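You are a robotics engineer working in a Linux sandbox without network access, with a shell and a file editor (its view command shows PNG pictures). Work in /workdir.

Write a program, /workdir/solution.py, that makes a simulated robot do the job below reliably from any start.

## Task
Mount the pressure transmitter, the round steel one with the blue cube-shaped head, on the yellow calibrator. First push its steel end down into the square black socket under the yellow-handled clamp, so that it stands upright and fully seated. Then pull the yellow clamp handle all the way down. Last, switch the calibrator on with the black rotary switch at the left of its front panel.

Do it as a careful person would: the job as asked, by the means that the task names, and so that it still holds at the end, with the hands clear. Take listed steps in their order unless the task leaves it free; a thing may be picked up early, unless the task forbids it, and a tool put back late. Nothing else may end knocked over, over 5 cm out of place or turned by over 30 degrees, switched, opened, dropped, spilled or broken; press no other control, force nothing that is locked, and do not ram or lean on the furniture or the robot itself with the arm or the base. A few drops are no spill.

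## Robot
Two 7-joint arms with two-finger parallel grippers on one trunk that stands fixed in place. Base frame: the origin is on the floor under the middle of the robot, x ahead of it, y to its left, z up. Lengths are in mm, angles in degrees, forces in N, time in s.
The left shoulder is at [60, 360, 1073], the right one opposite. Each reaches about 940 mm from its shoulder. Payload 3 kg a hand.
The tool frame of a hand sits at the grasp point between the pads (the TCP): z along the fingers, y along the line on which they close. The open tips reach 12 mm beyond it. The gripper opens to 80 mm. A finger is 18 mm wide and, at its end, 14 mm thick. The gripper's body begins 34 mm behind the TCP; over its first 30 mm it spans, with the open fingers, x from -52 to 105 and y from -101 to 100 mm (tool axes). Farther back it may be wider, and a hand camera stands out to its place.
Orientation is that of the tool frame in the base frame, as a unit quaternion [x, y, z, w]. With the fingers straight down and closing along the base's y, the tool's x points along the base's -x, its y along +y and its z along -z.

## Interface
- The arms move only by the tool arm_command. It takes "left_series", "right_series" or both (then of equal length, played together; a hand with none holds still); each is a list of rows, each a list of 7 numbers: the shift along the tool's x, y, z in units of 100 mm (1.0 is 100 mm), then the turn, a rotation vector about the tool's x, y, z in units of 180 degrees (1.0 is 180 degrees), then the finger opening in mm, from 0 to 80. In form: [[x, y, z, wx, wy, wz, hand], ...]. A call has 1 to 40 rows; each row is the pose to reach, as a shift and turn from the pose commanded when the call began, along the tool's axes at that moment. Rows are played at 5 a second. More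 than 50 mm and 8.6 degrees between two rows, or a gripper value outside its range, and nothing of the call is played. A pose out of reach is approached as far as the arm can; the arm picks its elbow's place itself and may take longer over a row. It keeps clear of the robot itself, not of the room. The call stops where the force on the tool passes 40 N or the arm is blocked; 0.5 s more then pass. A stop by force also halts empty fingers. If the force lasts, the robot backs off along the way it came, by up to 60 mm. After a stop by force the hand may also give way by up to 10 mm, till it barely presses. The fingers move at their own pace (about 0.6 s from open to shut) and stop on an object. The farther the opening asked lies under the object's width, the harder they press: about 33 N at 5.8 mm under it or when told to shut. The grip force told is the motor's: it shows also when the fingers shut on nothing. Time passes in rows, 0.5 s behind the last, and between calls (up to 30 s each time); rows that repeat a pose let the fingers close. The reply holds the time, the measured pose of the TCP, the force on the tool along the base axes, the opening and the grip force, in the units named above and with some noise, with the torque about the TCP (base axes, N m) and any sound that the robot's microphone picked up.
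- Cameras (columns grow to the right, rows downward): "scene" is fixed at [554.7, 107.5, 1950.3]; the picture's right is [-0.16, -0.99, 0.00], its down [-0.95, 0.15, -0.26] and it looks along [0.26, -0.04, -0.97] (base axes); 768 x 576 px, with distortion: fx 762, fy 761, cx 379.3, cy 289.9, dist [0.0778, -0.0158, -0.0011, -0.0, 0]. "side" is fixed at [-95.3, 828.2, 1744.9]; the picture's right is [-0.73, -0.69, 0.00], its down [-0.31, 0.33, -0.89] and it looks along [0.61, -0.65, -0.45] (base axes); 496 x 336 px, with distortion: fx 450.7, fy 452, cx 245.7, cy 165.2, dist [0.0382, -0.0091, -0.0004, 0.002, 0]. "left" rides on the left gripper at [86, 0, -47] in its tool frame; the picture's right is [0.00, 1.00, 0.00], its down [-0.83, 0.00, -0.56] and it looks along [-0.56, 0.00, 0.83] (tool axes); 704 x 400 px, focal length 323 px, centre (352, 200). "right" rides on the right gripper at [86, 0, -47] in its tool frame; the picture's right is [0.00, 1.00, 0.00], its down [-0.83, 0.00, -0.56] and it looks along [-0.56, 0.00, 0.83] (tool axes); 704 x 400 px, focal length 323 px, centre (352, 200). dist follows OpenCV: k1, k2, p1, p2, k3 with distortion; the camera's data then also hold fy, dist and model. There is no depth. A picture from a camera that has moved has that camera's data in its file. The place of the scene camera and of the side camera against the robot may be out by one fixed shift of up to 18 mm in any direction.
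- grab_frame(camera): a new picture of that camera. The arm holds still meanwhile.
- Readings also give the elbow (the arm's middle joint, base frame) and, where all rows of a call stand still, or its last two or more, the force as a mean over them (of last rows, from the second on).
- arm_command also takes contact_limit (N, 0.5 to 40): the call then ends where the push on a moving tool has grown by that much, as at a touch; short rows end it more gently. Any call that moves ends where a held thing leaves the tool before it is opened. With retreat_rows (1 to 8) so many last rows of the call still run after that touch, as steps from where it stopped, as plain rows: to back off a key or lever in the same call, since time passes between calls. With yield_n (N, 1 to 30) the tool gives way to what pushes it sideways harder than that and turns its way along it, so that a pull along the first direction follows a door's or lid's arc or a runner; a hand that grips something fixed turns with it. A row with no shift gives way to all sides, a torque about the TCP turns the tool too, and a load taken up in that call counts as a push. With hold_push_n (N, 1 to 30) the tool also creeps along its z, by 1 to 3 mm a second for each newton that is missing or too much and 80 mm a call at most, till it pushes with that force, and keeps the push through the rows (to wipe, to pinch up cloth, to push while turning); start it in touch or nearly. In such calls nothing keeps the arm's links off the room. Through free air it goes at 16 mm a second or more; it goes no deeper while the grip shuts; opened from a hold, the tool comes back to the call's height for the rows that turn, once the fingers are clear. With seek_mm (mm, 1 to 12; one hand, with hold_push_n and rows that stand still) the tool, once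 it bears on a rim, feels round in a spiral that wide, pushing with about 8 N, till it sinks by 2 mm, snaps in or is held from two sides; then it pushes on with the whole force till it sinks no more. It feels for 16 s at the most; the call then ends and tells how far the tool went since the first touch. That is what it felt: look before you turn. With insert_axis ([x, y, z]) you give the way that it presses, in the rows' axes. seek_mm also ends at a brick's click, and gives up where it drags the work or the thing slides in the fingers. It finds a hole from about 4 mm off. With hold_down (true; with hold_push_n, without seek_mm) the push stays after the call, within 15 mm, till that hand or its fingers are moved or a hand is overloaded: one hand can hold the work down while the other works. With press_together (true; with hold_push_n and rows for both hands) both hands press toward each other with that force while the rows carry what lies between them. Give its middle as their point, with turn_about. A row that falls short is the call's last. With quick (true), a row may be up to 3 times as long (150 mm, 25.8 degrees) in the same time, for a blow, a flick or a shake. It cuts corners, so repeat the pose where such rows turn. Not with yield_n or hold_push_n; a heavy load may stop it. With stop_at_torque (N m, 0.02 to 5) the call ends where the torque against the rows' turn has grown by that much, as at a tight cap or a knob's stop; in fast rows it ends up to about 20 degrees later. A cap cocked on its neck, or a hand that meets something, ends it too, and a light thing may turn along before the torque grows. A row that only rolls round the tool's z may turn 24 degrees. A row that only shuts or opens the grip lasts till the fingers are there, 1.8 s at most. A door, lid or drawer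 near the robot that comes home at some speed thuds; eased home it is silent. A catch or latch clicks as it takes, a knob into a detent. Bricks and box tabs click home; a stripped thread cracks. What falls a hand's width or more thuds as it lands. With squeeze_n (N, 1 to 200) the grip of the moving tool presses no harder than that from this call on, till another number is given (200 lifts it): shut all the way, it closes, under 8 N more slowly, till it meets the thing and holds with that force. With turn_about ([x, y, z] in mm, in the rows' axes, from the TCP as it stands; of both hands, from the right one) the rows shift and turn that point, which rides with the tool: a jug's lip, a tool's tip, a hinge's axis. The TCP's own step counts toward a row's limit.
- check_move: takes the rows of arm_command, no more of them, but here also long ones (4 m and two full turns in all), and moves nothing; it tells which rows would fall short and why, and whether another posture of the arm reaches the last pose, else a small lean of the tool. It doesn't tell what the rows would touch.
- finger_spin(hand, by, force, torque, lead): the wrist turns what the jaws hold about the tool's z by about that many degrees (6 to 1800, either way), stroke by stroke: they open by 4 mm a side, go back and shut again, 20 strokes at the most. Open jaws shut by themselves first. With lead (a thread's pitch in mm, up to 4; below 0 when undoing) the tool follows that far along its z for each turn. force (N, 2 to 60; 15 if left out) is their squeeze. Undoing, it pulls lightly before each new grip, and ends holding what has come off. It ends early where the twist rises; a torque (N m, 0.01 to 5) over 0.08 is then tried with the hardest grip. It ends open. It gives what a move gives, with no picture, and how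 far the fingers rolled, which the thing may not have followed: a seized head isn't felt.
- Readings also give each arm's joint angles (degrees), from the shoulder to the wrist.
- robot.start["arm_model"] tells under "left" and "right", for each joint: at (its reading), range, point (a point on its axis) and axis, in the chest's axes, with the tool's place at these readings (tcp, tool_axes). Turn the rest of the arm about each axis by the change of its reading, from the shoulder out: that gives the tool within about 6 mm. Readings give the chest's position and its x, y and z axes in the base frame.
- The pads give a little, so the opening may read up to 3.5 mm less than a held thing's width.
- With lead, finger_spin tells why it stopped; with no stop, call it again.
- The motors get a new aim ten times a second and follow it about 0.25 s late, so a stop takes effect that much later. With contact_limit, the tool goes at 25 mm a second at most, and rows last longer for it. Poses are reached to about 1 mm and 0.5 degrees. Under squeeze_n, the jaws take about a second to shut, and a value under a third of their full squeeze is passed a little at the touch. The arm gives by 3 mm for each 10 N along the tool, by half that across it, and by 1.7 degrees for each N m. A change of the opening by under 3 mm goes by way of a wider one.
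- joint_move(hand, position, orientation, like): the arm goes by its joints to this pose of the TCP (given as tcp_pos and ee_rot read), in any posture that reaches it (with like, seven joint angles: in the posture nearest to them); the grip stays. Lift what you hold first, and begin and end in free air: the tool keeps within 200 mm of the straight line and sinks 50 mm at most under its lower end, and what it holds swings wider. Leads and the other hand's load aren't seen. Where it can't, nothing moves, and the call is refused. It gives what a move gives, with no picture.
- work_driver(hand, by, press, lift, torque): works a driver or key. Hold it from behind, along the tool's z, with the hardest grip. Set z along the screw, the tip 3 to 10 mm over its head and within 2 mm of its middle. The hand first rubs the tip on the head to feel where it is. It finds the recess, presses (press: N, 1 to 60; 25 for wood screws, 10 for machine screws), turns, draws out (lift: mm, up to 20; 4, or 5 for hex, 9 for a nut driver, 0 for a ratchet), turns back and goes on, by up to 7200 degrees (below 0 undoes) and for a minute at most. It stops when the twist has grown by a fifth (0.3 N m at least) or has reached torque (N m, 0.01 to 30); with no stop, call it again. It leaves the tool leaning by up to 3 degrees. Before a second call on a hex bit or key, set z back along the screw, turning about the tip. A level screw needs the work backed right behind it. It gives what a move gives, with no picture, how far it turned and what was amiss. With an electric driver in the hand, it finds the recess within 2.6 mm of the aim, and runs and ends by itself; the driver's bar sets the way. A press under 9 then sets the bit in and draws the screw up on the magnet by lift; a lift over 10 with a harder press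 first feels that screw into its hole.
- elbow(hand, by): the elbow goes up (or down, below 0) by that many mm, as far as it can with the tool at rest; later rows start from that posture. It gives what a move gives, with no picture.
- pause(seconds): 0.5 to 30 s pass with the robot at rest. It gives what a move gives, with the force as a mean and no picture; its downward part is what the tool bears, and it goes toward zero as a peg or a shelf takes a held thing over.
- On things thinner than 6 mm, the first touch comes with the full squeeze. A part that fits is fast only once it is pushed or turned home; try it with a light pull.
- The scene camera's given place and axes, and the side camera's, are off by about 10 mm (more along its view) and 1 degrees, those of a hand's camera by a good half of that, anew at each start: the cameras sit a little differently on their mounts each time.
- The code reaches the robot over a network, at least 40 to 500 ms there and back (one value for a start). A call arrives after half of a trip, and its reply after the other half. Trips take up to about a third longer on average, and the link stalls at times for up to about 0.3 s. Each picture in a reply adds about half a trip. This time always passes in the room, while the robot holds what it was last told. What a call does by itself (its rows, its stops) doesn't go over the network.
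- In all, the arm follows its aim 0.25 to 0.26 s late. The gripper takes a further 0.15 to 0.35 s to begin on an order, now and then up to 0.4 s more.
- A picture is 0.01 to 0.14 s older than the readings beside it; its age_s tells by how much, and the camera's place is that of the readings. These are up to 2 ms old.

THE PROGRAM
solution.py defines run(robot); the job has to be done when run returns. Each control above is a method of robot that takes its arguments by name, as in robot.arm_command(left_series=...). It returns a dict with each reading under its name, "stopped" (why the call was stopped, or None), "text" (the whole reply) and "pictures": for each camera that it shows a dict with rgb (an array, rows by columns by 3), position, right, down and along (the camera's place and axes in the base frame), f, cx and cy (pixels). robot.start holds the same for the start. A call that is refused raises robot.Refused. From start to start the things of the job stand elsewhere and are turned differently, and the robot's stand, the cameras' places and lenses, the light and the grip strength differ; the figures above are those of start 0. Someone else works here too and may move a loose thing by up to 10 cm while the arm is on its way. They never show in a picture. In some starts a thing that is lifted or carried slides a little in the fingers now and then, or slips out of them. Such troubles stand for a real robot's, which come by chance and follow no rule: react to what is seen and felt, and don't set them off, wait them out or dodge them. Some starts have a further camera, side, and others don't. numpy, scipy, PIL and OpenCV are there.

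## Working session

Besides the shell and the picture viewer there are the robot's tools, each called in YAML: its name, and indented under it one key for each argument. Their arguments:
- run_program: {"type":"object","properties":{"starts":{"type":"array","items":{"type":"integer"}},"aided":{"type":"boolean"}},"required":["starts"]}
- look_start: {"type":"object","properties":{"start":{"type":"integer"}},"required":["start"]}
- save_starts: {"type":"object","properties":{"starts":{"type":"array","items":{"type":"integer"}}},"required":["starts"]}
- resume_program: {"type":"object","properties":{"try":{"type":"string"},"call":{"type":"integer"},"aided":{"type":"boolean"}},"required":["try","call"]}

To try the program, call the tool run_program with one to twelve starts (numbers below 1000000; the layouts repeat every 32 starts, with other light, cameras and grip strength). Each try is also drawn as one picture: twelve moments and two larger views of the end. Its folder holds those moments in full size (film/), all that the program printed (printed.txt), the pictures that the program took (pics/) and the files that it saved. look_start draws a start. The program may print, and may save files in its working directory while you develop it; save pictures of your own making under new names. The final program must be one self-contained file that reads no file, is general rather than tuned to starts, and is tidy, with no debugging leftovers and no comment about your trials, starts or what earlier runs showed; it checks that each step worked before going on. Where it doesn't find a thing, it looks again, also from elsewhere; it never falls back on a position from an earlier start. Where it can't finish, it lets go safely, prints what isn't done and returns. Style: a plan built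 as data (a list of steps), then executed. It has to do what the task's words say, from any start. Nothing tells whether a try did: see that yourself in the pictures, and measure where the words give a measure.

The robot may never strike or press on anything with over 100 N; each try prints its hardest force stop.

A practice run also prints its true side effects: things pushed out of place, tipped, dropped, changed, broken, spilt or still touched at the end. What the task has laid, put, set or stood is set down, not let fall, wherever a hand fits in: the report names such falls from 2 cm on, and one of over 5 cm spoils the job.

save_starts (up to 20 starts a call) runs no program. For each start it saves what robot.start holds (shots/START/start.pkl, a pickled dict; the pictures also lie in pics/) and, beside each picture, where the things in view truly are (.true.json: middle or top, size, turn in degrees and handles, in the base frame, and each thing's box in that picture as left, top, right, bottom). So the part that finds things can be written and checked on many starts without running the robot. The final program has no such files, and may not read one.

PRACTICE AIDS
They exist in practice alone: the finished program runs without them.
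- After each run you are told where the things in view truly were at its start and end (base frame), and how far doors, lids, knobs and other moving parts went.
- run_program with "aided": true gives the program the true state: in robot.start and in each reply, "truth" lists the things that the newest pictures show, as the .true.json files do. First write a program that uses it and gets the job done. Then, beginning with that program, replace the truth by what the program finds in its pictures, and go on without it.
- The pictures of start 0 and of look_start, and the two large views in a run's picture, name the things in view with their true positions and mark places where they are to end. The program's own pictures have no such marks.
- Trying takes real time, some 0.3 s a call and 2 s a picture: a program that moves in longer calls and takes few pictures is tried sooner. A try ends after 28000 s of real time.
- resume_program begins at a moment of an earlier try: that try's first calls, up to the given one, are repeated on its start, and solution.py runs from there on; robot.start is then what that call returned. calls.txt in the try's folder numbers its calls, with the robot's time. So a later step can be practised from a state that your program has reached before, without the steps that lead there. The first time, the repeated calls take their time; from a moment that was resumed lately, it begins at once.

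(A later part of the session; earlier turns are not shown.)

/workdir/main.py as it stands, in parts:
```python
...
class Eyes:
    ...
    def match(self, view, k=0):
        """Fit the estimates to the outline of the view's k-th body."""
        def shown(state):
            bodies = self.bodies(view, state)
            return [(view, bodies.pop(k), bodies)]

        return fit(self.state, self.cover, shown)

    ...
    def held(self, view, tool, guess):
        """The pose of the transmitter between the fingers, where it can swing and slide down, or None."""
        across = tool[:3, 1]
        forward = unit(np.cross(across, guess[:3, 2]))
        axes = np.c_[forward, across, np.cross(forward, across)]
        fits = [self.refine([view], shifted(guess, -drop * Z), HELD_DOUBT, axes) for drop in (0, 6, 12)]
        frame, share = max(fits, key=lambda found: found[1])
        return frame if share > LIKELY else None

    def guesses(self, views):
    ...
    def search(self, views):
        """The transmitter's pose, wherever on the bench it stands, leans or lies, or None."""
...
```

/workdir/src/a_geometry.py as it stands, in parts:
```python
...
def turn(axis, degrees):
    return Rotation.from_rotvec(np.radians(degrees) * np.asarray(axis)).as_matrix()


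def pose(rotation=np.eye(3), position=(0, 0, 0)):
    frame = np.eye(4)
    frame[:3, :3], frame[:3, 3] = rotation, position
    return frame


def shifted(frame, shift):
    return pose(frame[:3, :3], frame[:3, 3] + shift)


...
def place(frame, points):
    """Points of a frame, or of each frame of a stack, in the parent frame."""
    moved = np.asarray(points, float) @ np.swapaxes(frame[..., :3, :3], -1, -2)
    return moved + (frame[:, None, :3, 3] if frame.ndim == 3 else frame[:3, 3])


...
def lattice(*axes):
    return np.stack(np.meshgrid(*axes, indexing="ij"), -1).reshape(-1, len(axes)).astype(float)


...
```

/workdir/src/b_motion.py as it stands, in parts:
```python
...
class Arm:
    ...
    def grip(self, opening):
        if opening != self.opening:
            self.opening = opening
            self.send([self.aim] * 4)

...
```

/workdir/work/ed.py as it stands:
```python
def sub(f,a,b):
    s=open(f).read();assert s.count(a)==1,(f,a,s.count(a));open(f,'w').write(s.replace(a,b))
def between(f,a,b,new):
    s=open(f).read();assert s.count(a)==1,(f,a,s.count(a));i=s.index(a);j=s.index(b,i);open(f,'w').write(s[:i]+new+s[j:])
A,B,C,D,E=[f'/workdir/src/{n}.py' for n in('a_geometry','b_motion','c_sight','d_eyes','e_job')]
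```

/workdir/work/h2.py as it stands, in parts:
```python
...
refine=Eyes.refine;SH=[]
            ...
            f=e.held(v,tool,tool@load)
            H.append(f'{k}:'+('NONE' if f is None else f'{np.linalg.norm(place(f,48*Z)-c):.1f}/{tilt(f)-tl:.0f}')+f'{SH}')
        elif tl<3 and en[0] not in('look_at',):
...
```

View /workdir/work/a.png

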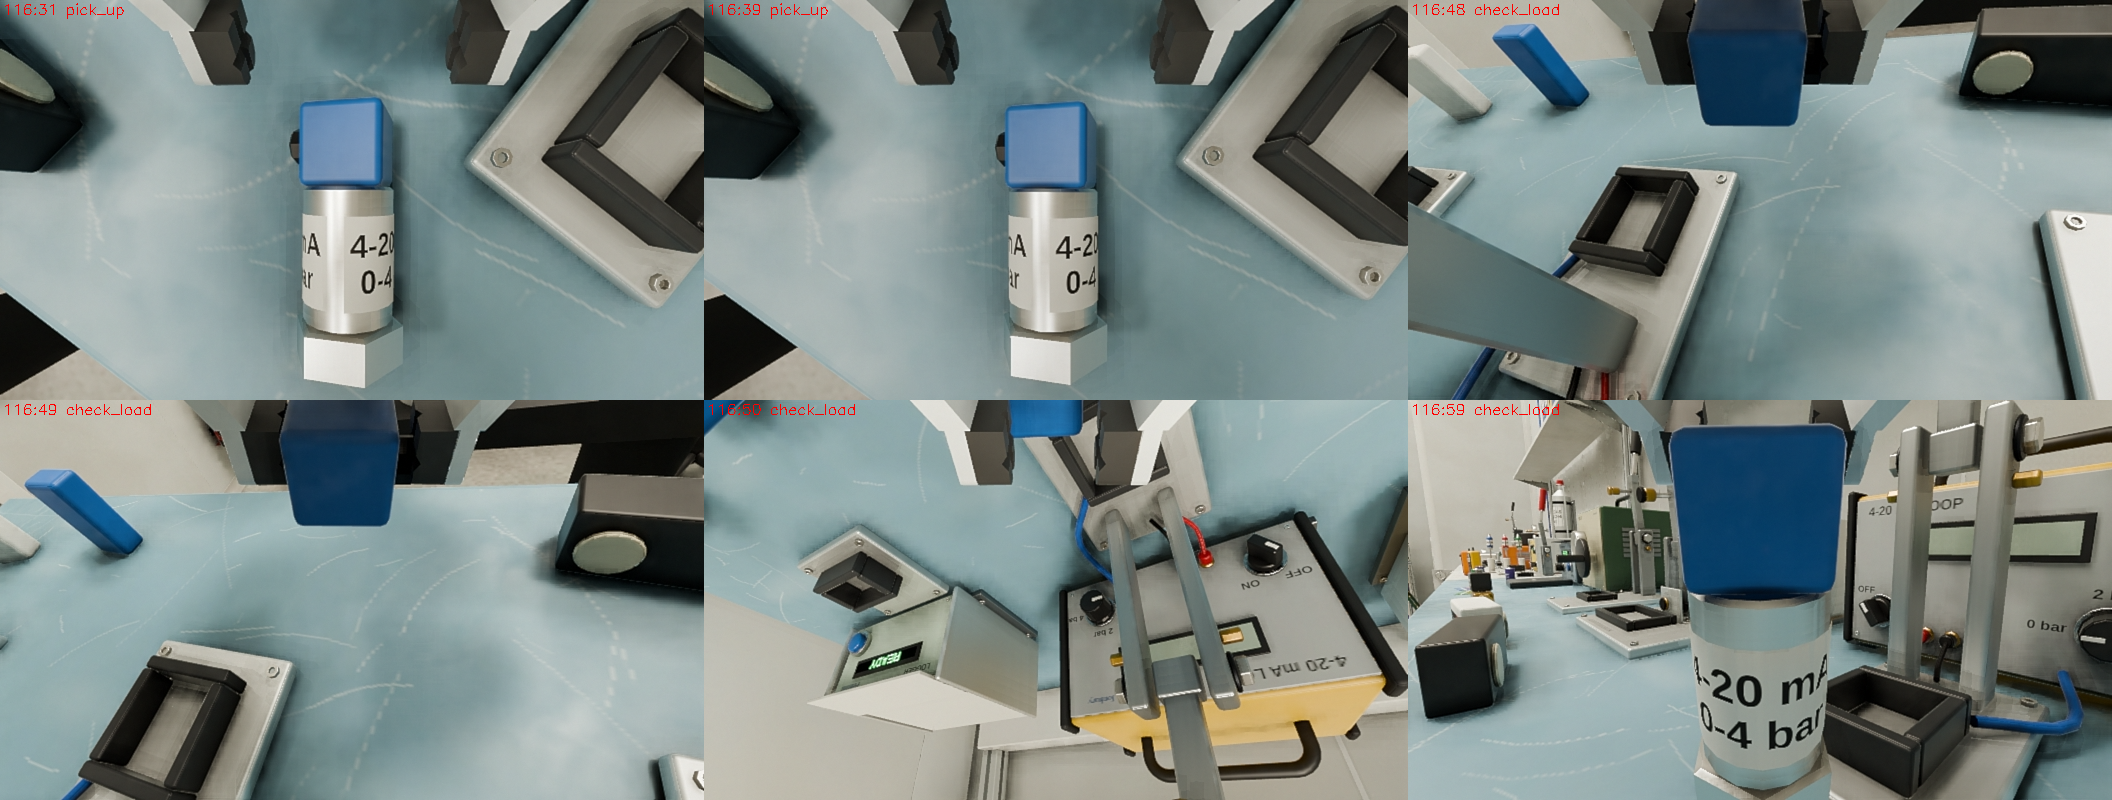

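```bash
cd /workdir && cat > work/gr.py <<'EOF'
import glob,re,sys,collections
T=collections.defaultdict(list)
for d in sorted(glob.glob('/workdir/runs/'+sys.argv[1]+'_start*')):
    cur=None;tilt=0;n=d.split('/')[-1].replace('_start',':')
    def end(o):
        global cur
        if cur: T[cur[0]].append(f'{n}@{cur[1]:.0f}' if o=='slip' else o)
        cur=None
    for l in open(d+'/printed.txt'):
        m=re.search(r'true centre .* tilt (\d+)',l)
        if m and not cur: tilt=int(m[1])
        m=re.match(r'[lr] .*grip.* t ([\d.]+) .* w ([\d.]+) ([\d.]+)',l)
        if m and float(m[3])>25 and 24<float(m[2])<45 and not cur:
            w=float(m[2]);cur=(('fallen' if tilt>30 else 'upright','plain' if w<33 else 'gland' if w<37 else 'body'),float(m[1]))
        elif m and float(m[2])>50: end('ok')
        if 'left the tool' in l: end('slip')
        if 'INJECTED' in l: end('inj')
for k,v in T.items(): print(k,'ok',v.count('ok'),'inj',v.count('inj'),[x for x in v if x not in('ok','inj')])
EOF
python work/gr.py '01[4-8]'
```

```text
('upright', 'plain') ok 14 inj 13 ['017:116@47']
('upright', 'gland') ok 2 inj 3 ['015:106@42']
('fallen', 'gland') ok 7 inj 0 ['018:116@198', '018:116@259', '018:116@330', '018:122@288']
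('fallen', 'body') ok 2 inj 0 ['018:116@137', '018:122@178']
```

```bash
cd /workdir && PYTHONPATH=work python - <<'EOF'
from ed import *
sub(D,'''        fits = [self.refine([view], shifted(guess, -drop * Z), HELD_DOUBT, axes) for drop in (0, 6, 12)]
        frame, share = max(fits, key=lambda found: found[1])
        return frame if share > LIKELY else None
''','''        head = pose(position=place(guess, HEAD_MIDDLE))
        fits = []
        for swing, drop in lattice((0, -12, 12), (0, 7, 14, 21)):
            slid = shifted(head @ pose(turn(across, swing)) @ np.linalg.inv(head) @ guess, -drop * Z)
            fits.append(self.refine([view], slid, HELD_DOUBT, axes))
            if fits[-1][1] > CERTAIN:
                break
        frame, share = max(fits, key=lambda found: found[1])
        return frame if share > LIKELY else None
''')
EOF
python -c "import build"; sed -i 's/        elif tl<3 and en\[0\] not in(.look_at.,):/        elif 0:/' work/h2.py; sed -i "s/f'{SH}')/f' {max(SH)}x{len(SH)}')/; s/;print('    F'.*//" work/h2.py;  export OMP_NUM_THREADS=1; (python work/h2.py 018 > work/o1.txt 2>&1 & python work/h2.py 016 '10[0-9]' > work/o2.txt 2>&1; wait); cat work/o1.txt work/o2.txt
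```

```text
104 H 10:1.1/0 0.72x2 20:1.3/1 0.67x12 21:1.2/1 0.72x1 22:0.9/1 0.74x1 23:0.7/0 0.58x12 24:2.2/-0 0.62x12 28:1.3/1 0.86x1 29:0.9/0 0.86x1 30:1.4/-0 0.86x1 31:1.2/0 0.84x1 32:1.6/1 0.77x1
113 H 10:1.9/0 0.6x12
116 H 10:1.2/0 0.7x12 11:0.8/0 0.65x12 12:0.8/1 0.76x1 13:0.7/1 0.76x1 23:1.4/1 0.74x1 48:1.4/1 0.82x1 49:1.4/1 0.81x1 50:NONE 0.07x12 59:NONE 0.5x12 60:NONE 0.47x12 61:NONE 0.5x12 69:0.6/0 0.77x1 70:1.0/0 0.72x9 71:0.4/1 0.72x1 72:1.0/0 0.83x1
118 H 10:1.7/0 0.71x12 25:0.7/-1 0.88x1 26:0.9/-1 0.89x1 27:0.8/-1 0.92x1 31:0.6/-1 0.98x1 32:0.7/-0 1.0x1 33:0.9/0 1.0x1 34:0.7/1 1.0x1 35:1.5/-1 1.0x1 36:1.5/-1 1.0x1 37:1.1/1 1.0x1
121 H 10:0.2/0 0.8x1 20:1.4/0 0.75x1 21:1.7/0 0.81x3 22:2.5/0 0.85x1 23:2.3/-2 0.83x1 24:2.3/-2 0.82x1 25:2.3/-2 0.8x1 26:2.4/-0 0.76x1
122 H 10:2.3/-0 0.7x12 37:1.0/0 0.95x1 38:1.1/-0 0.98x1 39:3.3/1 0.55x12 43:1.5/-0 0.8x1 54:1.6/0 0.83x1 55:0.7/1 0.74x1 56:1.2/1 0.72x12 57:1.0/-1 0.75x1 58:0.9/0 0.82x1
100 H 8:2.2/0 0.79x1 14:2.2/0 0.79x1 15:1.8/0 0.8x1 16:2.1/0 0.81x1 17:2.2/1 0.73x1
101 H 8:0.6/0 0.8x1 16:1.5/0 0.96x1 17:1.2/0 0.9x1 18:1.4/1 0.9x1 19:1.3/-0 0.9x1 20:1.4/-2 0.89x1 21:0.9/-2 0.94x1 25:1.6/1 0.7x12 26:1.6/1 0.81x1 27:1.0/-1 0.81x1 28:1.9/-1 0.86x1
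102 H 8:1.4/0 0.7x12 14:2.0/1 0.78x1 15:1.7/0 0.76x1 16:2.1/0 0.73x1 17:2.0/0 0.89x1
103 H 8:1.8/0 0.82x1 9:2.0/-0 0.82x1 18:1.0/1 1.0x1 19:0.7/0 1.0x1 20:1.1/-1 1.0x1 21:0.9/-1 1.0x1 22:0.2/-1 1.0x1 23:1.1/-1 0.98x1 24:0.7/-1 1.0x1 28:1.9/1 0.75x9 29:1.7/0 0.85x1 30:1.7/0 0.83x1 31:1.9/1 0.79x1
104 H 8:0.6/0 0.78x1
107 H 8:1.4/0 0.77x1
108 H 8:1.1/0 0.82x1 14:1.2/0 0.8x1 15:1.1/1 0.76x2 33:2.0/1 0.8x1 34:0.9/0 0.88x1 35:2.0/0 0.86x1 36:1.8/0 0.88x1 37:1.1/0 0.88x1 38:1.7/0 0.88x1
```

```bash
cd /workdir && ls && cat inject.json; cat solution.py; cat devrun.py; wc -l src/*.py main.py
```

```text
__pycache__
ba.py
bench.py
brief.py
build.py
cl_search.py
coll.py
core.py
dev.py
devrun.py
grid.py
inject.json
lib.py
main.py
mont.py
ortho.py
pics
plantest.py
reach.py
runs
shots
show.py
solution.py
src
start0
sw_search.py
tab.py
work
xarm.py
{"drop":[15,110],"steps":2}
import sys,traceback; sys.path.insert(0,'/workdir')
from devrun import run
import sys,time,traceback; sys.path.insert(0,'/workdir')
from dev import *
import main
S={};PLAN0=list(main.PLAN)
def chain(n=5,skip=('send','go','move','grab','look','view','note2','grab2','<listcomp>','carry_out','run')):
    f=sys._getframe(2);o=[]
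    while f and f.f_code.co_name!='carry_out':
        if f.f_code.co_name not in skip: o.append(f.f_code.co_name)
        f=f.f_back
    return o[:n]
note=Arm.note
def note2(a,reply):
    ok=note(a,reply);n=chain()
    if a.cell.rig is not None and ('travel' not in n or not ok): say(a,a.side[0]+' '+'<'.join(n[:2]))
    return ok
Arm.note=note2
def grab2(e,camera):
    r=e.cell.robot.grab_frame(camera=camera);c=e.cell
    LOG.append((chain()[0],camera,{k:v for k,v in c.reading.items() if k not in('pictures','arm_model')},r,dict(lever=c.lever_angle,load=[a.load for a in c.arms],chain=chain())));S['last']=r
    return e.view(camera,r)
Eyes.grab=grab2
def truth_item():
    if 'truth' not in S['last']: return None
    t=named(S['last']).get('pressure transmitter')
    return t
def report(name):
    f=getattr(Eyes,name)
    def g(e,*a,**k):
        t0=time.process_time();out=f(e,*a,**k);o=f'   [{len(LOG)-1}] {name} ';r=S['last'];T=named(r) if 'truth' in r else {}
        if name in('follow','held','search'):
            t=T.get('pressure transmitter')
            if out is None: o+='NONE'
            else: o+=f'{out[:3,3]} tilt {tilt(out):.1f} yaw {np.degrees(np.arctan2(out[1,0],out[0,0])):.0f}'
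            if t:
                c=place(np.linalg.inv(e.cell.rig),t['centre']);o+=f" | true centre {c} tilt {t['tilt']} yaw {(t['yaw']-90-np.degrees(np.arctan2(e.cell.rig[1,0],e.cell.rig[0,0]))+180)%360-180:.0f}"
                if out is not None: o+=f' ERR {place(out,48*Z)-c}'
        elif name=='register':
            o+=str(out)+' '+a[0].camera
            if 'F' in S: d=np.linalg.inv(S['F'])@e.cell.rig;o+=f' rig err {d[:3,3]} {np.degrees(d[1,0]):.2f}'
        elif name=='clutter': o+=str([np.r_[b[0][:2],b[1]].round().astype(int).tolist() for b in out])
        else: o+=f"{out} true {T.get('transmitter clamp' if name=='lever_angle' else 'loop calibrator power switch',{}).get('now')}"
        print(o);return out
    setattr(Eyes,name,g)
for n in('follow','held','search','register','clutter','lever_angle','switch_angle'): report(n)
choose=Job.choose
def choose2(j,*a,**k):
    c=choose(j,*a,**k);print('   choose',chain()[0],c and (c.arm.side,round(c.score,1),round(float(c.stroke.gap),1),round(float(c.stroke.cost),1)));return c
Job.choose=choose2
import json,os
CFG=json.load(open('/workdir/inject.json')) if os.path.exists('/workdir/inject.json') else {}
send=Arm.send
def send2(a,aims,**o):
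    if 'drop' in S and a.load is not None and 'deliver' in chain(9) and len(aims)>1:
        P=a.cell.to_rig(np.array(aims))@a.load;near=(np.hypot(P[:,0,3],P[:,1,3])<=S['drop'])&(P[:,2,3]>35)
        if near.any():
            k=int(near.argmax());del S['drop'];print('INJECTED DROP at',P[k,:3,3])
            part=np.array((list(aims)+[aims[-1]]*9)[:k+5]);moves=np.linalg.inv(a.aim)@part
            rows=np.c_[moves[:,:3,3]/100,Rotation.from_matrix(moves[:,:3,:3]).as_rotvec()/np.pi,np.where(np.arange(len(part))>=k,42,0)]
            r=a.cell.robot.arm_command(**{f'{a.side}_series':rows.tolist()});a.note(r);a.aim=a.reported();a.opening=42
            a.load=None;a.cell.reading['stopped']='injected'
            return False
    return send(a,aims,**o)
Arm.send=send2
def run(robot):
    S.clear();LOG.clear()
    rnd=np.random.default_rng(int(abs(sum(robot.start['left_joint angles']))*1000+abs(robot.start['left_tcp_pos'][0])*10+robot.start['pictures']['scene']['f']*100))
    if 'drop' in CFG: S['drop']=rnd.uniform(*CFG['drop'])
    main.PLAN[:]=PLAN0[:CFG.get('steps',9)]
    if 'truth' in robot.start: S['F']=rig_of(robot.start)
    try: main.run(robot)
    except Exception: print(traceback.format_exc())
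    finally: pickle.dump(LOG,open('log.pkl','wb'));print('-'*2450)
   294 src/a_geometry.py
   438 src/b_motion.py
   251 src/c_sight.py
   353 src/d_eyes.py
   342 src/e_job.py
  1678 main.py
  3356 total
```

```bash
cd /workdir && cat src/a_*.py src/b_*.py
```

```text
"""Mount the pressure transmitter on the yellow calibrator, clamp it and switch the calibrator on.

Lengths are in mm and angles in degrees. Poses are 4x4 matrices, in the rig frame unless named
otherwise: its origin lies on the bench under the middle of the socket, x points into the bench
(toward the calibrator), y to the left and z up.
"""
import contextlib
import itertools
from collections import namedtuple

import cv2
import numpy as np
from scipy import ndimage
from scipy.spatial import ConvexHull
from scipy.spatial.transform import Rotation
from scipy.stats import rankdata


class Trouble(Exception):
    """A step did not work out."""


# ---------------------------------------------------------------- geometry

X, Y, Z = np.eye(3)


def unit(v):
    return v / np.linalg.norm(v, axis=-1, keepdims=True)


def turn(axis, degrees):
    return Rotation.from_rotvec(np.radians(degrees) * np.asarray(axis)).as_matrix()


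def pose(rotation=np.eye(3), position=(0, 0, 0)):
    frame = np.eye(4)
    frame[:3, :3], frame[:3, 3] = rotation, position
    return frame


def shifted(frame, shift):
    return pose(frame[:3, :3], frame[:3, 3] + shift)


def backed(tool, distance):
    """The tool pose drawn back along its fingers."""
    return shifted(tool, -distance * tool[:3, 2])


def place(frame, points):
    """Points of a frame, or of each frame of a stack, in the parent frame."""
    moved = np.asarray(points, float) @ np.swapaxes(frame[..., :3, :3], -1, -2)
    return moved + (frame[:, None, :3, 3] if frame.ndim == 3 else frame[:3, 3])


def attitude(heading, pitch, roll=0):
    """Tool orientation: the fingers lean by pitch from straight down toward the heading."""
    return turn(Z, heading) @ turn(Y, -pitch) @ np.diag([-1.0, 1.0, -1.0]) @ turn(Z, roll)


def apart(a, b):
    """Distance and angle between two poses, or between those of two stacks."""
    cosine = ((a[..., :3, :3] * b[..., :3, :3]).sum((-2, -1)) - 1) / 2
    return np.linalg.norm(a[..., :3, 3] - b[..., :3, 3], axis=-1), np.degrees(np.arccos(np.clip(cosine, -1, 1)))


def tilt(frame):
    return np.degrees(np.arccos(np.clip(frame[2, 2], -1, 1)))


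def heading_of(frame):
    return np.degrees(np.arctan2(frame[1, 0], frame[0, 0]))


def polyline(corners, mm=25, degrees=8):
    """Closely spaced poses along straight legs through the given ones."""
    poses = [corners[0]]
    for a, b in zip(corners, corners[1:]):
        twist = Rotation.from_matrix(a[:3, :3].T @ b[:3, :3]).as_rotvec()
        shift = b[:3, 3] - a[:3, 3]
        count = max(np.linalg.norm(shift) / mm, np.degrees(np.linalg.norm(twist)) / degrees, 1)
        parts = np.linspace(0, 1, int(np.ceil(count)) + 1)[1:]
        turns = Rotation.from_rotvec(parts[:, None] * twist).as_matrix()
        poses += [pose(a[:3, :3] @ r, a[:3, 3] + t * shift) for r, t in zip(turns, parts)]
    return np.array(poses)


def lattice(*axes):
    return np.stack(np.meshgrid(*axes, indexing="ij"), -1).reshape(-1, len(axes)).astype(float)


def shell(low, high, radius, step):
    """Spheres (x, y, z, radius) that line the inside of a box."""
    low, high = np.add(low, radius), np.subtract(high, radius)
    grid = lattice(*[np.linspace(a, b, int(np.ceil((b - a) / step)) + 1) for a, b in zip(low, high)])
    grid = grid[(np.isclose(grid, low) | np.isclose(grid, high)).any(1)]
    return np.c_[grid, np.full(len(grid), radius)]


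def box_gaps(points, boxes):
    """Distance from each point to the nearest box (low corner, high corner); below 0 inside."""
    points = np.asarray(points, np.float32)
    gaps = np.full(points.shape[:-1], 1e3, np.float32)
    columns = [np.ascontiguousarray(points[..., k]) for k in range(3)]
    for low, high in np.asarray(boxes, np.float32):
        x, y, z = [np.maximum(a - c, c - b) for c, a, b in zip(columns, low, high)]
        outside = np.sqrt(np.maximum(x, 0) ** 2 + np.maximum(y, 0) ** 2 + np.maximum(z, 0) ** 2)
        gaps = np.minimum(gaps, outside + np.minimum(np.maximum(np.maximum(x, y), z), 0))
    return gaps


def padded(box, margin):
    return np.subtract(box[0], margin), np.add(box[1], margin)


def bounds(frame, box):
    """The upright box around a box of another frame."""
    corners = place(frame, lattice(*zip(*box)))
    return corners.min(0), corners.max(0)


def clearance(frames, spheres, boxes):
    """For each frame, the least gap between the spheres that it carries and the boxes."""
    return (box_gaps(place(np.asarray(frames), spheres[:, :3]), boxes) - spheres[:, 3]).min(-1)


# ---------------------------------------------------------------- the workplace

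BENCH_HEIGHT = 850
BENCH = ((-225, -460, -850), (450, 2000, 0))
PLATE = ((-50, -49, 0), (97, 49, 12))
SOCKET = ((-32, -28, 12), (32, 28, 32))
CASE = ((140, -109, 0), (325, 109, 150))
POSTS = [((57, 15, 12), (83, 26, 166)), ((57, -26, 12), (83, -15, 166))]
FIXTURES = [
    PLATE, SOCKET, CASE, *POSTS,
    ((59, -37, 125), (81, 37, 164)),          # bolts of the clamp
    ((135, 104, 0), (165, 116, 156)),         # corner guards
    ((135, -116, 0), (165, -104, 156)),
    ((222, -75, 0), (240, 75, 194)),          # carrying handle
    ((114, -83, 35), (140, -53, 65)),         # pressure dial
    ((118, 8, 22), (140, 40, 36)),            # plugs
    ((133, 195, 0), (335, 443, 139)),         # the next instrument, its button and its clamp
    ((122, 222, 22), (140, 258, 58)),
    ((-42, 215, 0), (108, 415, 12)),
    ((-20, 255, 0), (70, 405, 30)),
    ((25, 255, 0), (75, 330, 60)),
    ((62, 303, 0), (105, 377, 120)),
    ((20, 326, 100), (108, 354, 325)),
    ((-40, 495, 0), (140, 640, 32)),          # the instrument beyond it
    ((30, 520, 0), (125, 640, 370)),
    ((20, 660, 0), (340, 950, 230)),
    ((60, -390, 0), (240, -203, 115)),        # logger station
    ((-35, -330, 0), (70, -225, 42)),
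]
LEADS = ((30, -65, 0), (140, 50, 45))
ROOM = [
    BENCH,
    ((-270, -1200, -850), (500, -445, 1500)),  # cabinet
    ((380, -900, 0), (700, 2000, 1500)),       # back wall
    ((185, -450, 650), (450, 2000, 1500)),     # shelf
]
WORK_AREA = ((-235, -440), (200, 520))
LOGGER = ((-12, -22, 0), (12, 22, 80))        # a loose data logger as blue as the transmitter's head

SEAT, RIM = PLATE[1][2], SOCKET[1][2]
PIVOT = np.array([70.0, 0, 153])
LEVER_SWING = 85
HANDLE, HANDLE_AXIS, HANDLE_RADIUS = np.array([76.0, 0, 334]), unit(np.array([0.17, 0, 1])), 11
LEVER = [((53, -12, 140), (81, 12, 253)), ((13, -10, 205), (92, 10, 232)), ((58, -6, 250), (76, 6, 294))]
HANDLE_BOX = ((58, -12, 290), (96, 12, 373))
SWITCH, SWITCH_FACE = np.array([140.0, 75, 45]), 115

# The transmitter's own frame has its origin under the foot, z along it and x toward the gland.
HEAD_WIDTH, HEAD_BOTTOM, BODY_RADIUS, CENTRE = 30, 66, 20, np.array([0, 0, 48.0])
TRANSMITTER = np.array([[0, 0, 20, 20], [0, 0, 48, 17], [0, 0, 80, 22]]
                       + [[17 * np.cos(a), 17 * np.sin(a), 4, 4] for a in np.arange(8) * np.pi / 4])


def lowest(frames):
    """The height of the transmitter's lowest point in a pose, or in each of a stack."""
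    return (place(frames, TRANSMITTER[:, :3])[..., 2] - TRANSMITTER[:, 3]).min(-1)


def lever_at(degrees):
    """How the clamp's lever is displaced when it is pulled down by so much."""
    rotation = turn(Y, -degrees)
    return pose(rotation, PIVOT - rotation @ PIVOT)


# ---------------------------------------------------------------- the robot's shape

CAMERA = pose(np.array([[0, 1, 0], [-0.8273, 0, -0.5617], [-0.5617, 0, 0.8273]]).T, (86, 0, -47))
PALM = np.vstack([
    shell((-20, -101, -108), (20, 101, -35), 7, 16),
    shell((-52, -18, -82), (-28, 18, -46), 3, 15),
    [[x, y, z, 8] for x, z in ((90, -57), (98, -69), (86, -76), (78, -66)) for y in (-7, 7)],
    [[30 + 12 * k, 0, -95 + 5 * k, 6] for k in range(5)],
    [[0, 0, -95, 33], [0, 0, -135, 48], [0, 0, -170, 46], [0, 0, -210, 48], [0, 0, -250, 48],
     [-48, -48, -128, 20], [-30, -65, -128, 18], [-65, -30, -128, 18], [0, 60, -120, 12], [0, 88, -112, 12]],
])
TRUNK = np.array([[-170, 0, z, 60] for z in range(750, 1500, 80)] + [[-130, 0, 1550, 120]]
                 + [[60, y, z, 95] for y in (-360, 360) for z in (800, 900)], float)


def finger(opening, side):
    y = opening / 2
    return np.vstack([shell((-9, y, -9), (9, y + 14, 12), 2, 10),
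                      shell((-10, y + 8, -22), (10, y + 19, -9), 2, 12),
                      shell((-10.5, y + 8, -35), (10.5, y + 24, -22), 2, 12)]) * [1, side, 1, 1]


def hand(opening, slimmer=0):
    return np.vstack([PALM, *(finger(opening, side) - (0, 0, 0, slimmer) for side in (1, -1))])


class Chain:
    """Kinematics of one arm in the base frame, for many postures at once."""

    LINK_RADII = np.array([70] * 6 + [75, 65, 60, 55, 55, 55, 58, 45, 40])
    STRAIGHT_ELBOW = 27

    def __init__(self, start, side):
        model = start["arm_model"][side]
        axes, origin = np.array(start["chest axes"]).T, np.array(start["chest position"])
        self.zero = np.array(model["at"])
        self.low, self.high = np.array(model["range"], float).T
        self.points = np.array(model["point"]) @ axes.T + origin
        self.axes = unit(np.array(model["axis"]) @ axes.T)
        self.skews = np.array([np.cross(np.eye(3), axis) for axis in self.axes])
        self.tool = pose(Rotation.from_matrix(axes @ np.array(model["tool_axes"]).T).as_matrix(),
                         axes @ model["tcp"] + origin)
        self.shoulder = self.points[1]

    def forward(self, joints):
        """Tool poses, and a point on and the direction of each joint's axis."""
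        angles = np.radians(joints - self.zero)[..., None, None]
        turns = np.eye(3) + np.sin(angles) * self.skews + (1 - np.cos(angles)) * (self.skews @ self.skews)
        frames = np.tile(np.eye(4), (len(joints), 1, 1))
        points, axes = np.zeros((2, len(joints), 7, 3))
        for k in range(7):
            points[:, k] = frames[:, :3, :3] @ self.points[k] + frames[:, :3, 3]
            axes[:, k] = frames[:, :3, :3] @ self.axes[k]
            frames[:, :3, :3] = frames[:, :3, :3] @ turns[:, k]
            frames[:, :3, 3] = points[:, k] - frames[:, :3, :3] @ self.points[k]
        return frames @ self.tool, points, axes

    def solve(self, goals, joints, rounds, ease=0):
        """Damped least squares toward the goals; ease draws the joints away from their limits."""
        middle, half = (self.low + self.high) / 2, (self.high - self.low) / 2
        for left in range(rounds, -1, -1):
            tools, points, axes = self.forward(joints)
            twist = Rotation.from_matrix(goals[:, :3, :3] @ tools[:, :3, :3].transpose(0, 2, 1)).as_rotvec()
            error = np.c_[goals[:, :3, 3] - tools[:, :3, 3], 300 * twist]
            if not left:
                return joints, np.linalg.norm(error, axis=1) < 1.5
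            columns = np.concatenate([np.cross(axes, tools[:, None, :3, 3] - points), 300 * axes], 2)
            jacobian = columns.transpose(0, 2, 1)
            inverse = columns @ np.linalg.inv(jacobian @ columns + 40 * np.eye(6))
            step = np.degrees((inverse @ error[..., None])[..., 0])
            if ease and left > 5:
                spread = (joints - middle) / half
                pull = -ease * (4 * spread ** 3 + spread * [0.3, 0, 1.5, 0, 0.3, 0, 0.3])
                step += pull - (inverse @ (jacobian @ pull[..., None]))[..., 0]
            step *= 20 / np.maximum(np.abs(step).max(1, keepdims=True), 20)
            joints = np.clip(joints + step, self.low + 1, self.high - 1)

    def postures(self, goals):
        """Postures that reach the goals, and the index of the goal that each one reaches."""
        wrists = lattice((0, -80, 80), (-150, -45, 60))
        index = np.repeat(np.arange(len(goals)), len(wrists))
        way = goals[index, :3, 3] - self.shoulder
        seeds = np.tile([0.0, 25, 0, 85, 0, 60, 0], (len(index), 1))
        seeds[:, 0] = np.degrees(np.arctan2(way[:, 1], way[:, 0])) * self.axes[0, 2]
        seeds[:, [4, 6]] = np.tile(wrists, (len(goals), 1))
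        joints, reached = self.solve(goals[index], seeds, 40, ease=6)
        joints, index = joints[reached], index[reached]
        distinct = np.unique(np.c_[index, np.round(joints / 20)], axis=0, return_index=True)[1]
        return joints[distinct], index[distinct]

    def slack(self, joints):
        """Degrees left to the nearest joint limit or to the fully stretched arm."""
        to_limit = np.minimum(joints - self.low, self.high - joints).min(-1)
        return np.minimum(to_limit, 0.7 * (joints[..., 3] - self.STRAIGHT_ELBOW))

    def links(self, joints):
        """Centres of the spheres that stand for the upper arm and the forearm."""
        _, points, axes = self.forward(joints)
        shoulder, upper, elbow, wrist = (points[:, k] for k in (0, 2, 3, 4))
        parts = np.linspace(0, 1, 6)[:, None, None]
        bulge = wrist + 70 * axes[:, 5] + np.array([0, 0.25, 0.45])[:, None, None] * (elbow - wrist)
        centres = [shoulder + parts * (upper - shoulder), elbow + parts * (wrist - elbow), bulge]
        return np.concatenate(centres).transpose(1, 0, 2)


# ---------------------------------------------------------------- moving the arms

Stroke = namedtuple("Stroke", "cost poses gap detail")     # a path of the tool and its least clearance
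Choice = namedtuple("Choice", "score arm joints stroke")   # who plays it, from which posture

LEAST_GAP, LEAST_SLACK = 6, 6
JOINT_STEP = np.array([30, 30, 40, 35, 50, 50, 70])
HAND_BULK = np.array([[0, 0, -60, 115], [0, 0, -170, 55], [0, 0, -250, 50]], float)


class Cell:
    """The robot and what is known of the things around it."""

    def __init__(self, robot):
        self.robot, self.reading = robot, robot.start
        self.rig = None
        self.lever_angle = 0
        self.transmitter = self.logger = None
        self.clutter = []
        self.arms = [Arm(self, side) for side in ("left", "right")]

    def to_rig(self, frames):
        return np.linalg.inv(self.rig) @ frames

    def obstacles(self, lever=True, transmitter=True, clutter=True, tight=0):
        """Boxes around all things; tight lets the hand come so much nearer to those that are fixed."""
        boxes = [padded(box, -tight) if tight else box for box in ROOM + FIXTURES] + (self.clutter if clutter else [])
        if lever:
            boxes += [bounds(lever_at(self.lever_angle), box) for box in [*LEVER, HANDLE_BOX]]
        if self.logger is not None:
            boxes += [bounds(self.logger, padded(LOGGER, 3))]
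        if transmitter and self.transmitter is not None:
            centres = place(self.transmitter, TRANSMITTER[:3, :3])
            boxes += [padded((centre, centre), radius) for centre, radius in zip(centres, TRANSMITTER[:3, 3])]
        return boxes


class Arm:
    def __init__(self, cell, side):
        self.cell, self.side = cell, side
        self.chain = Chain(cell.robot.start, side)
        self.aim = self.reported()      # the pose last commanded, base frame
        self.offset = np.zeros(3)       # where the tool is by its camera, less where it reads
< truncated lines 340-448 >
....normal(0, 25, (8, 7))]
        best, widest = None, min(gap(now[None]) - 2, LEAST_GAP)
        for vias in [[]] + sorted(detours, key=len):
            found = gap(steps([now, *vias, goal], JOINT_STEP / 10))
            if found > widest:
                best, widest = steps([now, *vias, goal], JOINT_STEP), found
                if found >= wanted:
                    break
        return best

    # -- acting

    def note(self, reply):
        self.cell.reading = reply
        self.sounds += "".join(line for line in reply["text"].splitlines() if line.startswith("heard"))
        if reply["stopped"] or "out of reach" in reply["text"]:
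            self.aim = self.reported()
            return False
        return True

    def travel(self, goal, target=None):
        """Take the empty hand to a posture, and with a target exactly to that pose."""
        if np.abs(goal - self.read("joint angles")).max() < 2:
            return
        postures = self.route(goal)
        if postures is None:
            raise Trouble(f"the {self.side} arm has no free way")
        tools = self.chain.forward(postures)[0]
        if target is not None:
            tools[-1] = self.cell.rig @ target
        for k, (posture, tool) in enumerate(zip(postures, tools), 1):
            try:
                reply = self.cell.robot.joint_move(
                    hand=self.side, position=tool[:3, 3].tolist(), like=posture.tolist(),
                    orientation=Rotation.from_matrix(tool[:3, :3]).as_quat().tolist())
            except self.cell.robot.Refused as refusal:
                if k == len(postures):
                    raise Trouble(f"the {self.side} arm cannot get there: {refusal}")
                continue
            self.aim = tool
            if not self.note(reply):
                raise Trouble(f"the {self.side} arm was stopped on its way")

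    def begin(self, choice, opening):
        """Go to where the chosen stroke starts."""
        self.travel(choice.joints, choice.stroke.poses[0])
        self.grip(opening)

    def send(self, aims, **options):
        """Play base frame poses as rows; False if that ended early."""
        for first in range(0, len(aims), 40):
            part = np.array(aims[first:first + 40])
            moves = np.linalg.inv(self.aim) @ part
            rows = np.c_[moves[:, :3, 3] / 100, Rotation.from_matrix(moves[:, :3, :3]).as_rotvec() / np.pi,
                         np.full(len(part), self.opening)]
            try:
                reply = self.cell.robot.arm_command(**{f"{self.side}_series": rows.tolist()}, **options)
            except self.cell.robot.Refused as refusal:
                raise Trouble(f"the {self.side} arm refused a move: {refusal}")
            self.aim = part[-1]
            if not self.note(reply):
                return False
        return True

    def go(self, *poses, mm=25, dwell=1, **options):
        """Move the tool along straight legs through the poses; False if it ended early."""
        aims = polyline([self.aim] + [shifted(self.cell.rig @ p, -self.offset) for p in poses], mm)
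        return self.send([*aims[1:], *[aims[-1]] * dwell], **options)

    def move(self, *poses, **options):
        if not self.go(*poses, **options):
            raise Trouble(f"the {self.side} hand was stopped: {self.cell.reading['stopped'] or 'out of reach'}")

    def settle(self, target, within=0.9):
        """Take out what a move has left over, in free air."""
        for _ in range(4):
            distance, angle = apart(self.tool(), target)
            if distance < within and angle < 0.6 * within:
                break
            self.aim = self.reported()
            self.move(target, mm=5, dwell=2)

    def grip(self, opening):
        if opening != self.opening:
            self.opening = opening
            self.send([self.aim] * 4)

    def retreat(self):
        """Draw the open hand out from among the things by the freest straight way."""
        now, boxes, shape = self.tool(), self.cell.obstacles(), hand(self.opening)
        ways = unit(lattice((0, 1), (0, 1), (0, 1))[1:] @ [-X, Z, -now[:3, 2]])
        paths = [[shifted(now, distance * way) for distance in range(0, 131, 10)] for way in ways]
        gaps = np.minimum([clearance(path, shape, boxes) for path in paths], 40)
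        if gaps[0, 0] < 40 or now[2, 3] < 200:
            self.go(paths[np.argmax(gaps.mean(1) + 3 * gaps.min(1) + 5 * ways[:, 2])][-1], contact_limit=10)


# ---------------------------------------------------------------- the strokes of the job

Transfer = namedtuple("Transfer", "grip goal carry")

APPROACH, GRASP_OPENING, HOVER = 75, 60, RIM + 15
GRASPING_HAND = hand(GRASP_OPENING, slimmer=3)
PITCHES = (-30, -15, 0, 15, 25, 35, 42, 48, 55, 62)
FACES, TWISTS = range(0, 360, 90), (0, -15, 15)
# Grasps in the transmitter's frame: twist against the face, face, pitch, height, distance short of the axis
UPRIGHT_GRASPS = lattice(TWISTS, FACES, PITCHES, (84, 88), (0,))
FALLEN_GRASPS = lattice(TWISTS, FACES, (*range(-120, -44, 15), 42, 48, 55, 62, 75, 90, 105), (82,), (4, 8, 12))
BODY_GRASPS = lattice((0,), range(0, 360, 15), (*range(-135, -59, 15), *range(60, 136, 15)), (12, 28, 44), (6,))
SEATS = [(0, pose(turn(Z, yaw), SEAT * Z)) for yaw in range(0, 360, 15)]
CAGE_OPENING, HANDLE_OPENING = 28, 64
SWITCH_OVERLAP = 12
SWITCH_ATTITUDES = [(1, -48, 75, -75), (-1, -58, 67, 104), (-1, -32, 79, 107), (-1, -6, 72, 48),
                    (-1, -6, 60, 52), (1, 1, 54, -128), (1, -11, 77, -137)]


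def look_strokes(target, heading, elevation, distance, boxes):
    """Poses from which the hand's camera sees the target, the nearer to the wish the cheaper."""
    strokes = []
    for swing, dip, far in lattice((0, -15, 15, -30, 30, -50, 50), (0, -15, 12), (1, 1.2, 1.5)):
        tool = pose(attitude(heading + swing, 56 - elevation - dip))
        camera = tool @ CAMERA
        tool = shifted(tool, target - camera[:3, 3] - far * distance * camera[:3, 2])
        cost = 0.15 * abs(swing) + 0.2 * abs(dip) + 15 * (far - 1)
        strokes.append(Stroke(cost, tool[None], clearance([tool], hand(80), boxes)[0] - 25, None))
    return strokes


def grip_on(face, pitch, height, short):
    """The tool's pose in the frame of the transmitter that it holds."""
    return backed(pose(attitude(face, pitch), height * Z), short)


def grip_cost(face, pitch, height, short):
    """Best is a full grip on the head's plain faces, with the hand leaning as it has to at the socket."""
    if height < HEAD_BOTTOM:
        return 18 + 0.15 * abs(height - CENTRE[2]) + 0.05 * abs(abs(pitch) - 90)
    return min(0.15 * abs(pitch - 40), 12) + 6 * (face % 180 != 0) + 0.9 * abs(height - 84) + 0.6 * short


def usable(arm, tools, boxes):
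    """Which tool poses are in reach and free to be approached."""
    _, first, back = np.unique(tools.round(2) + 0.0, axis=0, return_index=True, return_inverse=True)
    free = np.ones(len(first), bool)
    for distance in np.linspace(0, APPROACH, 4):
        free[free] = clearance(tools[first][free] @ pose(position=-distance * Z), GRASPING_HAND, boxes) >= LEAST_GAP
    free[free] = arm.reaches(tools[first][free], boxes)
    return free[back.ravel()]


def grasps(arm, boxes):
    """(cost, tool pose, grip) for taking the transmitter; shutting fingers turn its head square to themselves."""
    if arm.load is not None:
        return [(0, arm.tool(), np.linalg.inv(arm.load))]
    source = arm.cell.transmitter
    options = [BODY_GRASPS] + [UPRIGHT_GRASPS] * bool(tilt(source) < 60) + [FALLEN_GRASPS] * bool(tilt(source) > 30)
    found = [(grip_cost(*grip) + 0.23 * abs(twist), source @ pose(turn(Z, twist)) @ grip_on(*grip), grip_on(*grip))
             for twist, *grip in np.concatenate(options)]
    good = itertools.compress(found, usable(arm, np.array([tool for _, tool, _ in found]), boxes))
    return sorted(good, key=lambda grasp: grasp[0])[:60]


def hovering(tool, load=np.eye(4)):
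    """The tool pose, straight above this one, at which the load clears the socket."""
    return shifted(tool, max(HOVER - lowest(tool @ load), 0) * Z)


def carry_routes(start, end):
    """Ways for the tool from over the grasp to over the goal: the low and short ones first."""
    yield 0, [start, end]
    for extra, rise in ((1, 0), (3, 60)):
        height = max(start[2, 3], end[2, 3]) + rise
        raised = shifted(start, (height - start[2, 3]) * Z)
        yield extra, [raised, shifted(end, (height - end[2, 3]) * Z), end]
        for front in (-75, -125):
            before = shifted(end, (front - end[0, 3], 0, 0))
            entry = [shifted(before, (height - end[2, 3]) * Z), before, end]
            yield extra, [raised, *entry]
            if raised[0, 3] > front:
                yield extra, [raised, shifted(raised, (front - raised[0, 3], 0, 0)), *entry]


def transfer_strokes(arm, starts, goals, boxes):
    """Ways for the arm to bring the transmitter from one of the grasps to one of the (cost, pose) goals."""
    if not starts or not goals:
        return []
    (grasp_costs, tools, grips), (goal_costs, rests) = map(np.array, zip(*starts)), map(np.array, zip(*goals))
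    first, last = np.indices((len(starts), len(goals))).reshape(2, -1)
    ends = rests[last] @ grips[first]
    turns = apart(tools[first], ends)[1]
    costs = grasp_costs[first] + goal_costs[last] + 0.015 * turns + 3 * np.abs(ends[:, 0, 1])
    ranked = np.argsort(np.minimum(rankdata(costs), 3 * rankdata(turns)))
    ranked = ranked[clearance(ends[ranked], GRASPING_HAND[::8], [BENCH]) > 0][:1500]
    approach = APPROACH if arm.load is None else 0
    strokes = []
    for k in ranked[usable(arm, ends[ranked], boxes)][:90]:
        start, grip, goal, end = tools[first[k]], grips[first[k]], rests[last[k]], ends[k]
        load = np.linalg.inv(grip)
        spheres = np.c_[place(load, TRANSMITTER[:, :3]), TRANSMITTER[:, 3]]
        in_and_out = np.r_[polyline([backed(start, approach), start]), polyline([end, backed(end, APPROACH)])]
        limit = min(clearance(in_and_out, GRASPING_HAND, boxes).min(), 17)
        found = []
        for extra, carry in carry_routes(hovering(start, load), hovering(end, load)):
            gap = min(limit, clearance(polyline([start, *carry]), hand(2 * BODY_RADIUS, slimmer=3), boxes).min(),
                      clearance(polyline(carry, 12)[1:], spheres, boxes).min() + 3)
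            found.append((gap - extra, gap, extra, carry))
            if gap >= limit:
                break
        _, gap, extra, carry = max(found, key=lambda entry: entry[0])
        poses = polyline([backed(start, approach), start, *carry, end, backed(end, APPROACH)], 40, 15)
        strokes.append(Stroke(costs[k] + extra, poses, gap, Transfer(grip, goal, carry)))
    return strokes


def free_spots(boxes):
    """Places on the bench in front of the socket, the freest first."""
    spots = lattice((-105, -150), range(-100, 201, 50), (0,))
    room = box_gaps(spots + 30 * Z, [box for box in boxes if box is not BENCH])
    return spots[np.argsort(-np.minimum(room, 75) + 0.05 * np.abs(spots[:, 1] - 60))[:5]]


def stopovers(arms, boxes, lean):
    """(cost, pose) for standing or laying the transmitter down; cheap if an arm can go on from there to the socket."""
    height = BODY_RADIUS if lean else CENTRE[2]
    rests = np.array([pose(turn(Z, yaw) @ turn(Y, lean), spot + height * Z) @ pose(position=-CENTRE)
                      for spot in free_spots(boxes) for yaw in range(0, 360, 30)])
    rests = rests[clearance(rests, TRANSMITTER, [box for box in boxes if box is not BENCH]) > 15]
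    costs = np.full(len(rests), 20.0)
    for arm, pitch in itertools.product(arms, PITCHES):
        grip = (0, pitch, 84, 8 if lean else 0)
        if len(rests) and usable(arm, np.array([seat @ grip_on(*grip) for _, seat in SEATS]), boxes).any():
            good = usable(arm, rests @ grip_on(*grip), boxes)
            costs[good] = np.minimum(costs[good], grip_cost(*grip))
    return [(8 + cost + 3 * (roll % 90 != 0), rest @ pose(turn(Z, roll)))
            for cost, rest in zip(costs, rests) for roll in (range(0, 360, 30) if lean else (0, 180))]


def cage(grasp, degrees):
    """The tool pose around the clamp's handle when that is pulled down by so much."""
    first, last, sign = grasp
    lever = lever_at(degrees)
    along = unit(first + (last - first) * min(degrees / LEVER_SWING, 1))
    across = sign * unit(np.cross(along, lever[:3, :3] @ HANDLE_AXIS))
    return pose(np.c_[np.cross(across, along), across, along], place(lever, HANDLE - 5 * HANDLE_AXIS))


def clamp_strokes(start, boxes):
    """Ways to take the handle loosely between the fingers, from the side, and to lead it down."""
    angles = np.linspace(start, LEVER_SWING + 4, 10)
    levers = np.array([lever_at(angle) for angle in angles])
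    shape = hand(HANDLE_OPENING)
    strokes = []
    for heading, pitch, swing, end_pitch, sign in lattice((-75, -60, -45, 45, 60, 75), (60, 75, 88), (0, 15),
                                                          (45, 60, 75), (1, -1)):
        grasp = (attitude(heading, pitch)[:, 2], attitude(heading + swing * np.sign(heading), end_pitch)[:, 2], sign)
        arc = np.array([cage(grasp, angle) for angle in angles])
        squareness = np.abs((arc[:, :3, 1] * levers[:, :3, 0]).sum(1)).min()
        if squareness > 0.6:
            poses = np.array([backed(arc[0], 90), backed(arc[0], 45), *arc, backed(arc[-1], 45), backed(arc[-1], 90)])
            gap = min(clearance(poses, shape, boxes).min(), clearance(np.linalg.inv(levers) @ arc, PALM, LEVER).min())
            strokes.append(Stroke(8 * (1 - squareness), poses, gap, grasp))
    return strokes


def switch_strokes(boxes):
    """Ways to push the upper end of the switch's bar to the right with one fingertip."""
    strokes = []
    shape = hand(80)
    for rank, (side, *angles) in enumerate(SWITCH_ATTITUDES):
        rotation = attitude(*angles)
        tip = lattice(range(-9, 10), side * np.arange(40, 55), range(-9, 13)) @ rotation.T
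        depth = SWITCH_FACE + SWITCH_OVERLAP - tip[:, 0].max()
        tip = tip[tip[:, 0] + depth >= SWITCH_FACE + 2]
        corner = tip[np.argmin(tip @ [0, 0.82, 0.57])]
        origin = pose(rotation, (depth, *(SWITCH - corner)[1:]))
        beside = 15 + corner[1] - tip[:, 1].min()
        push = [shifted(origin, (0, y, z)) for y, z in ((beside, 4), (8, 4.5), (2, 6), (-6, 6))]
        out = shifted(push[2], -(SWITCH_OVERLAP + 8) * X)
        fingertip = (shape[:, 2] > -12) & (side * shape[:, 1] > 0)
        for extra, way in enumerate((rotation[:, 2], unit(rotation[:, 2] + X), X)):
            entry = [shifted(push[0], -distance * way) for distance in (90, 30)]
            poses = polyline([*entry, *push, push[2], out, entry[0]], 15)
            gap = clearance(poses, shape[~fingertip], boxes).min()
            strokes.append(Stroke(0.5 * rank + extra, poses, gap, (entry, push, out)))
    return strokes
```

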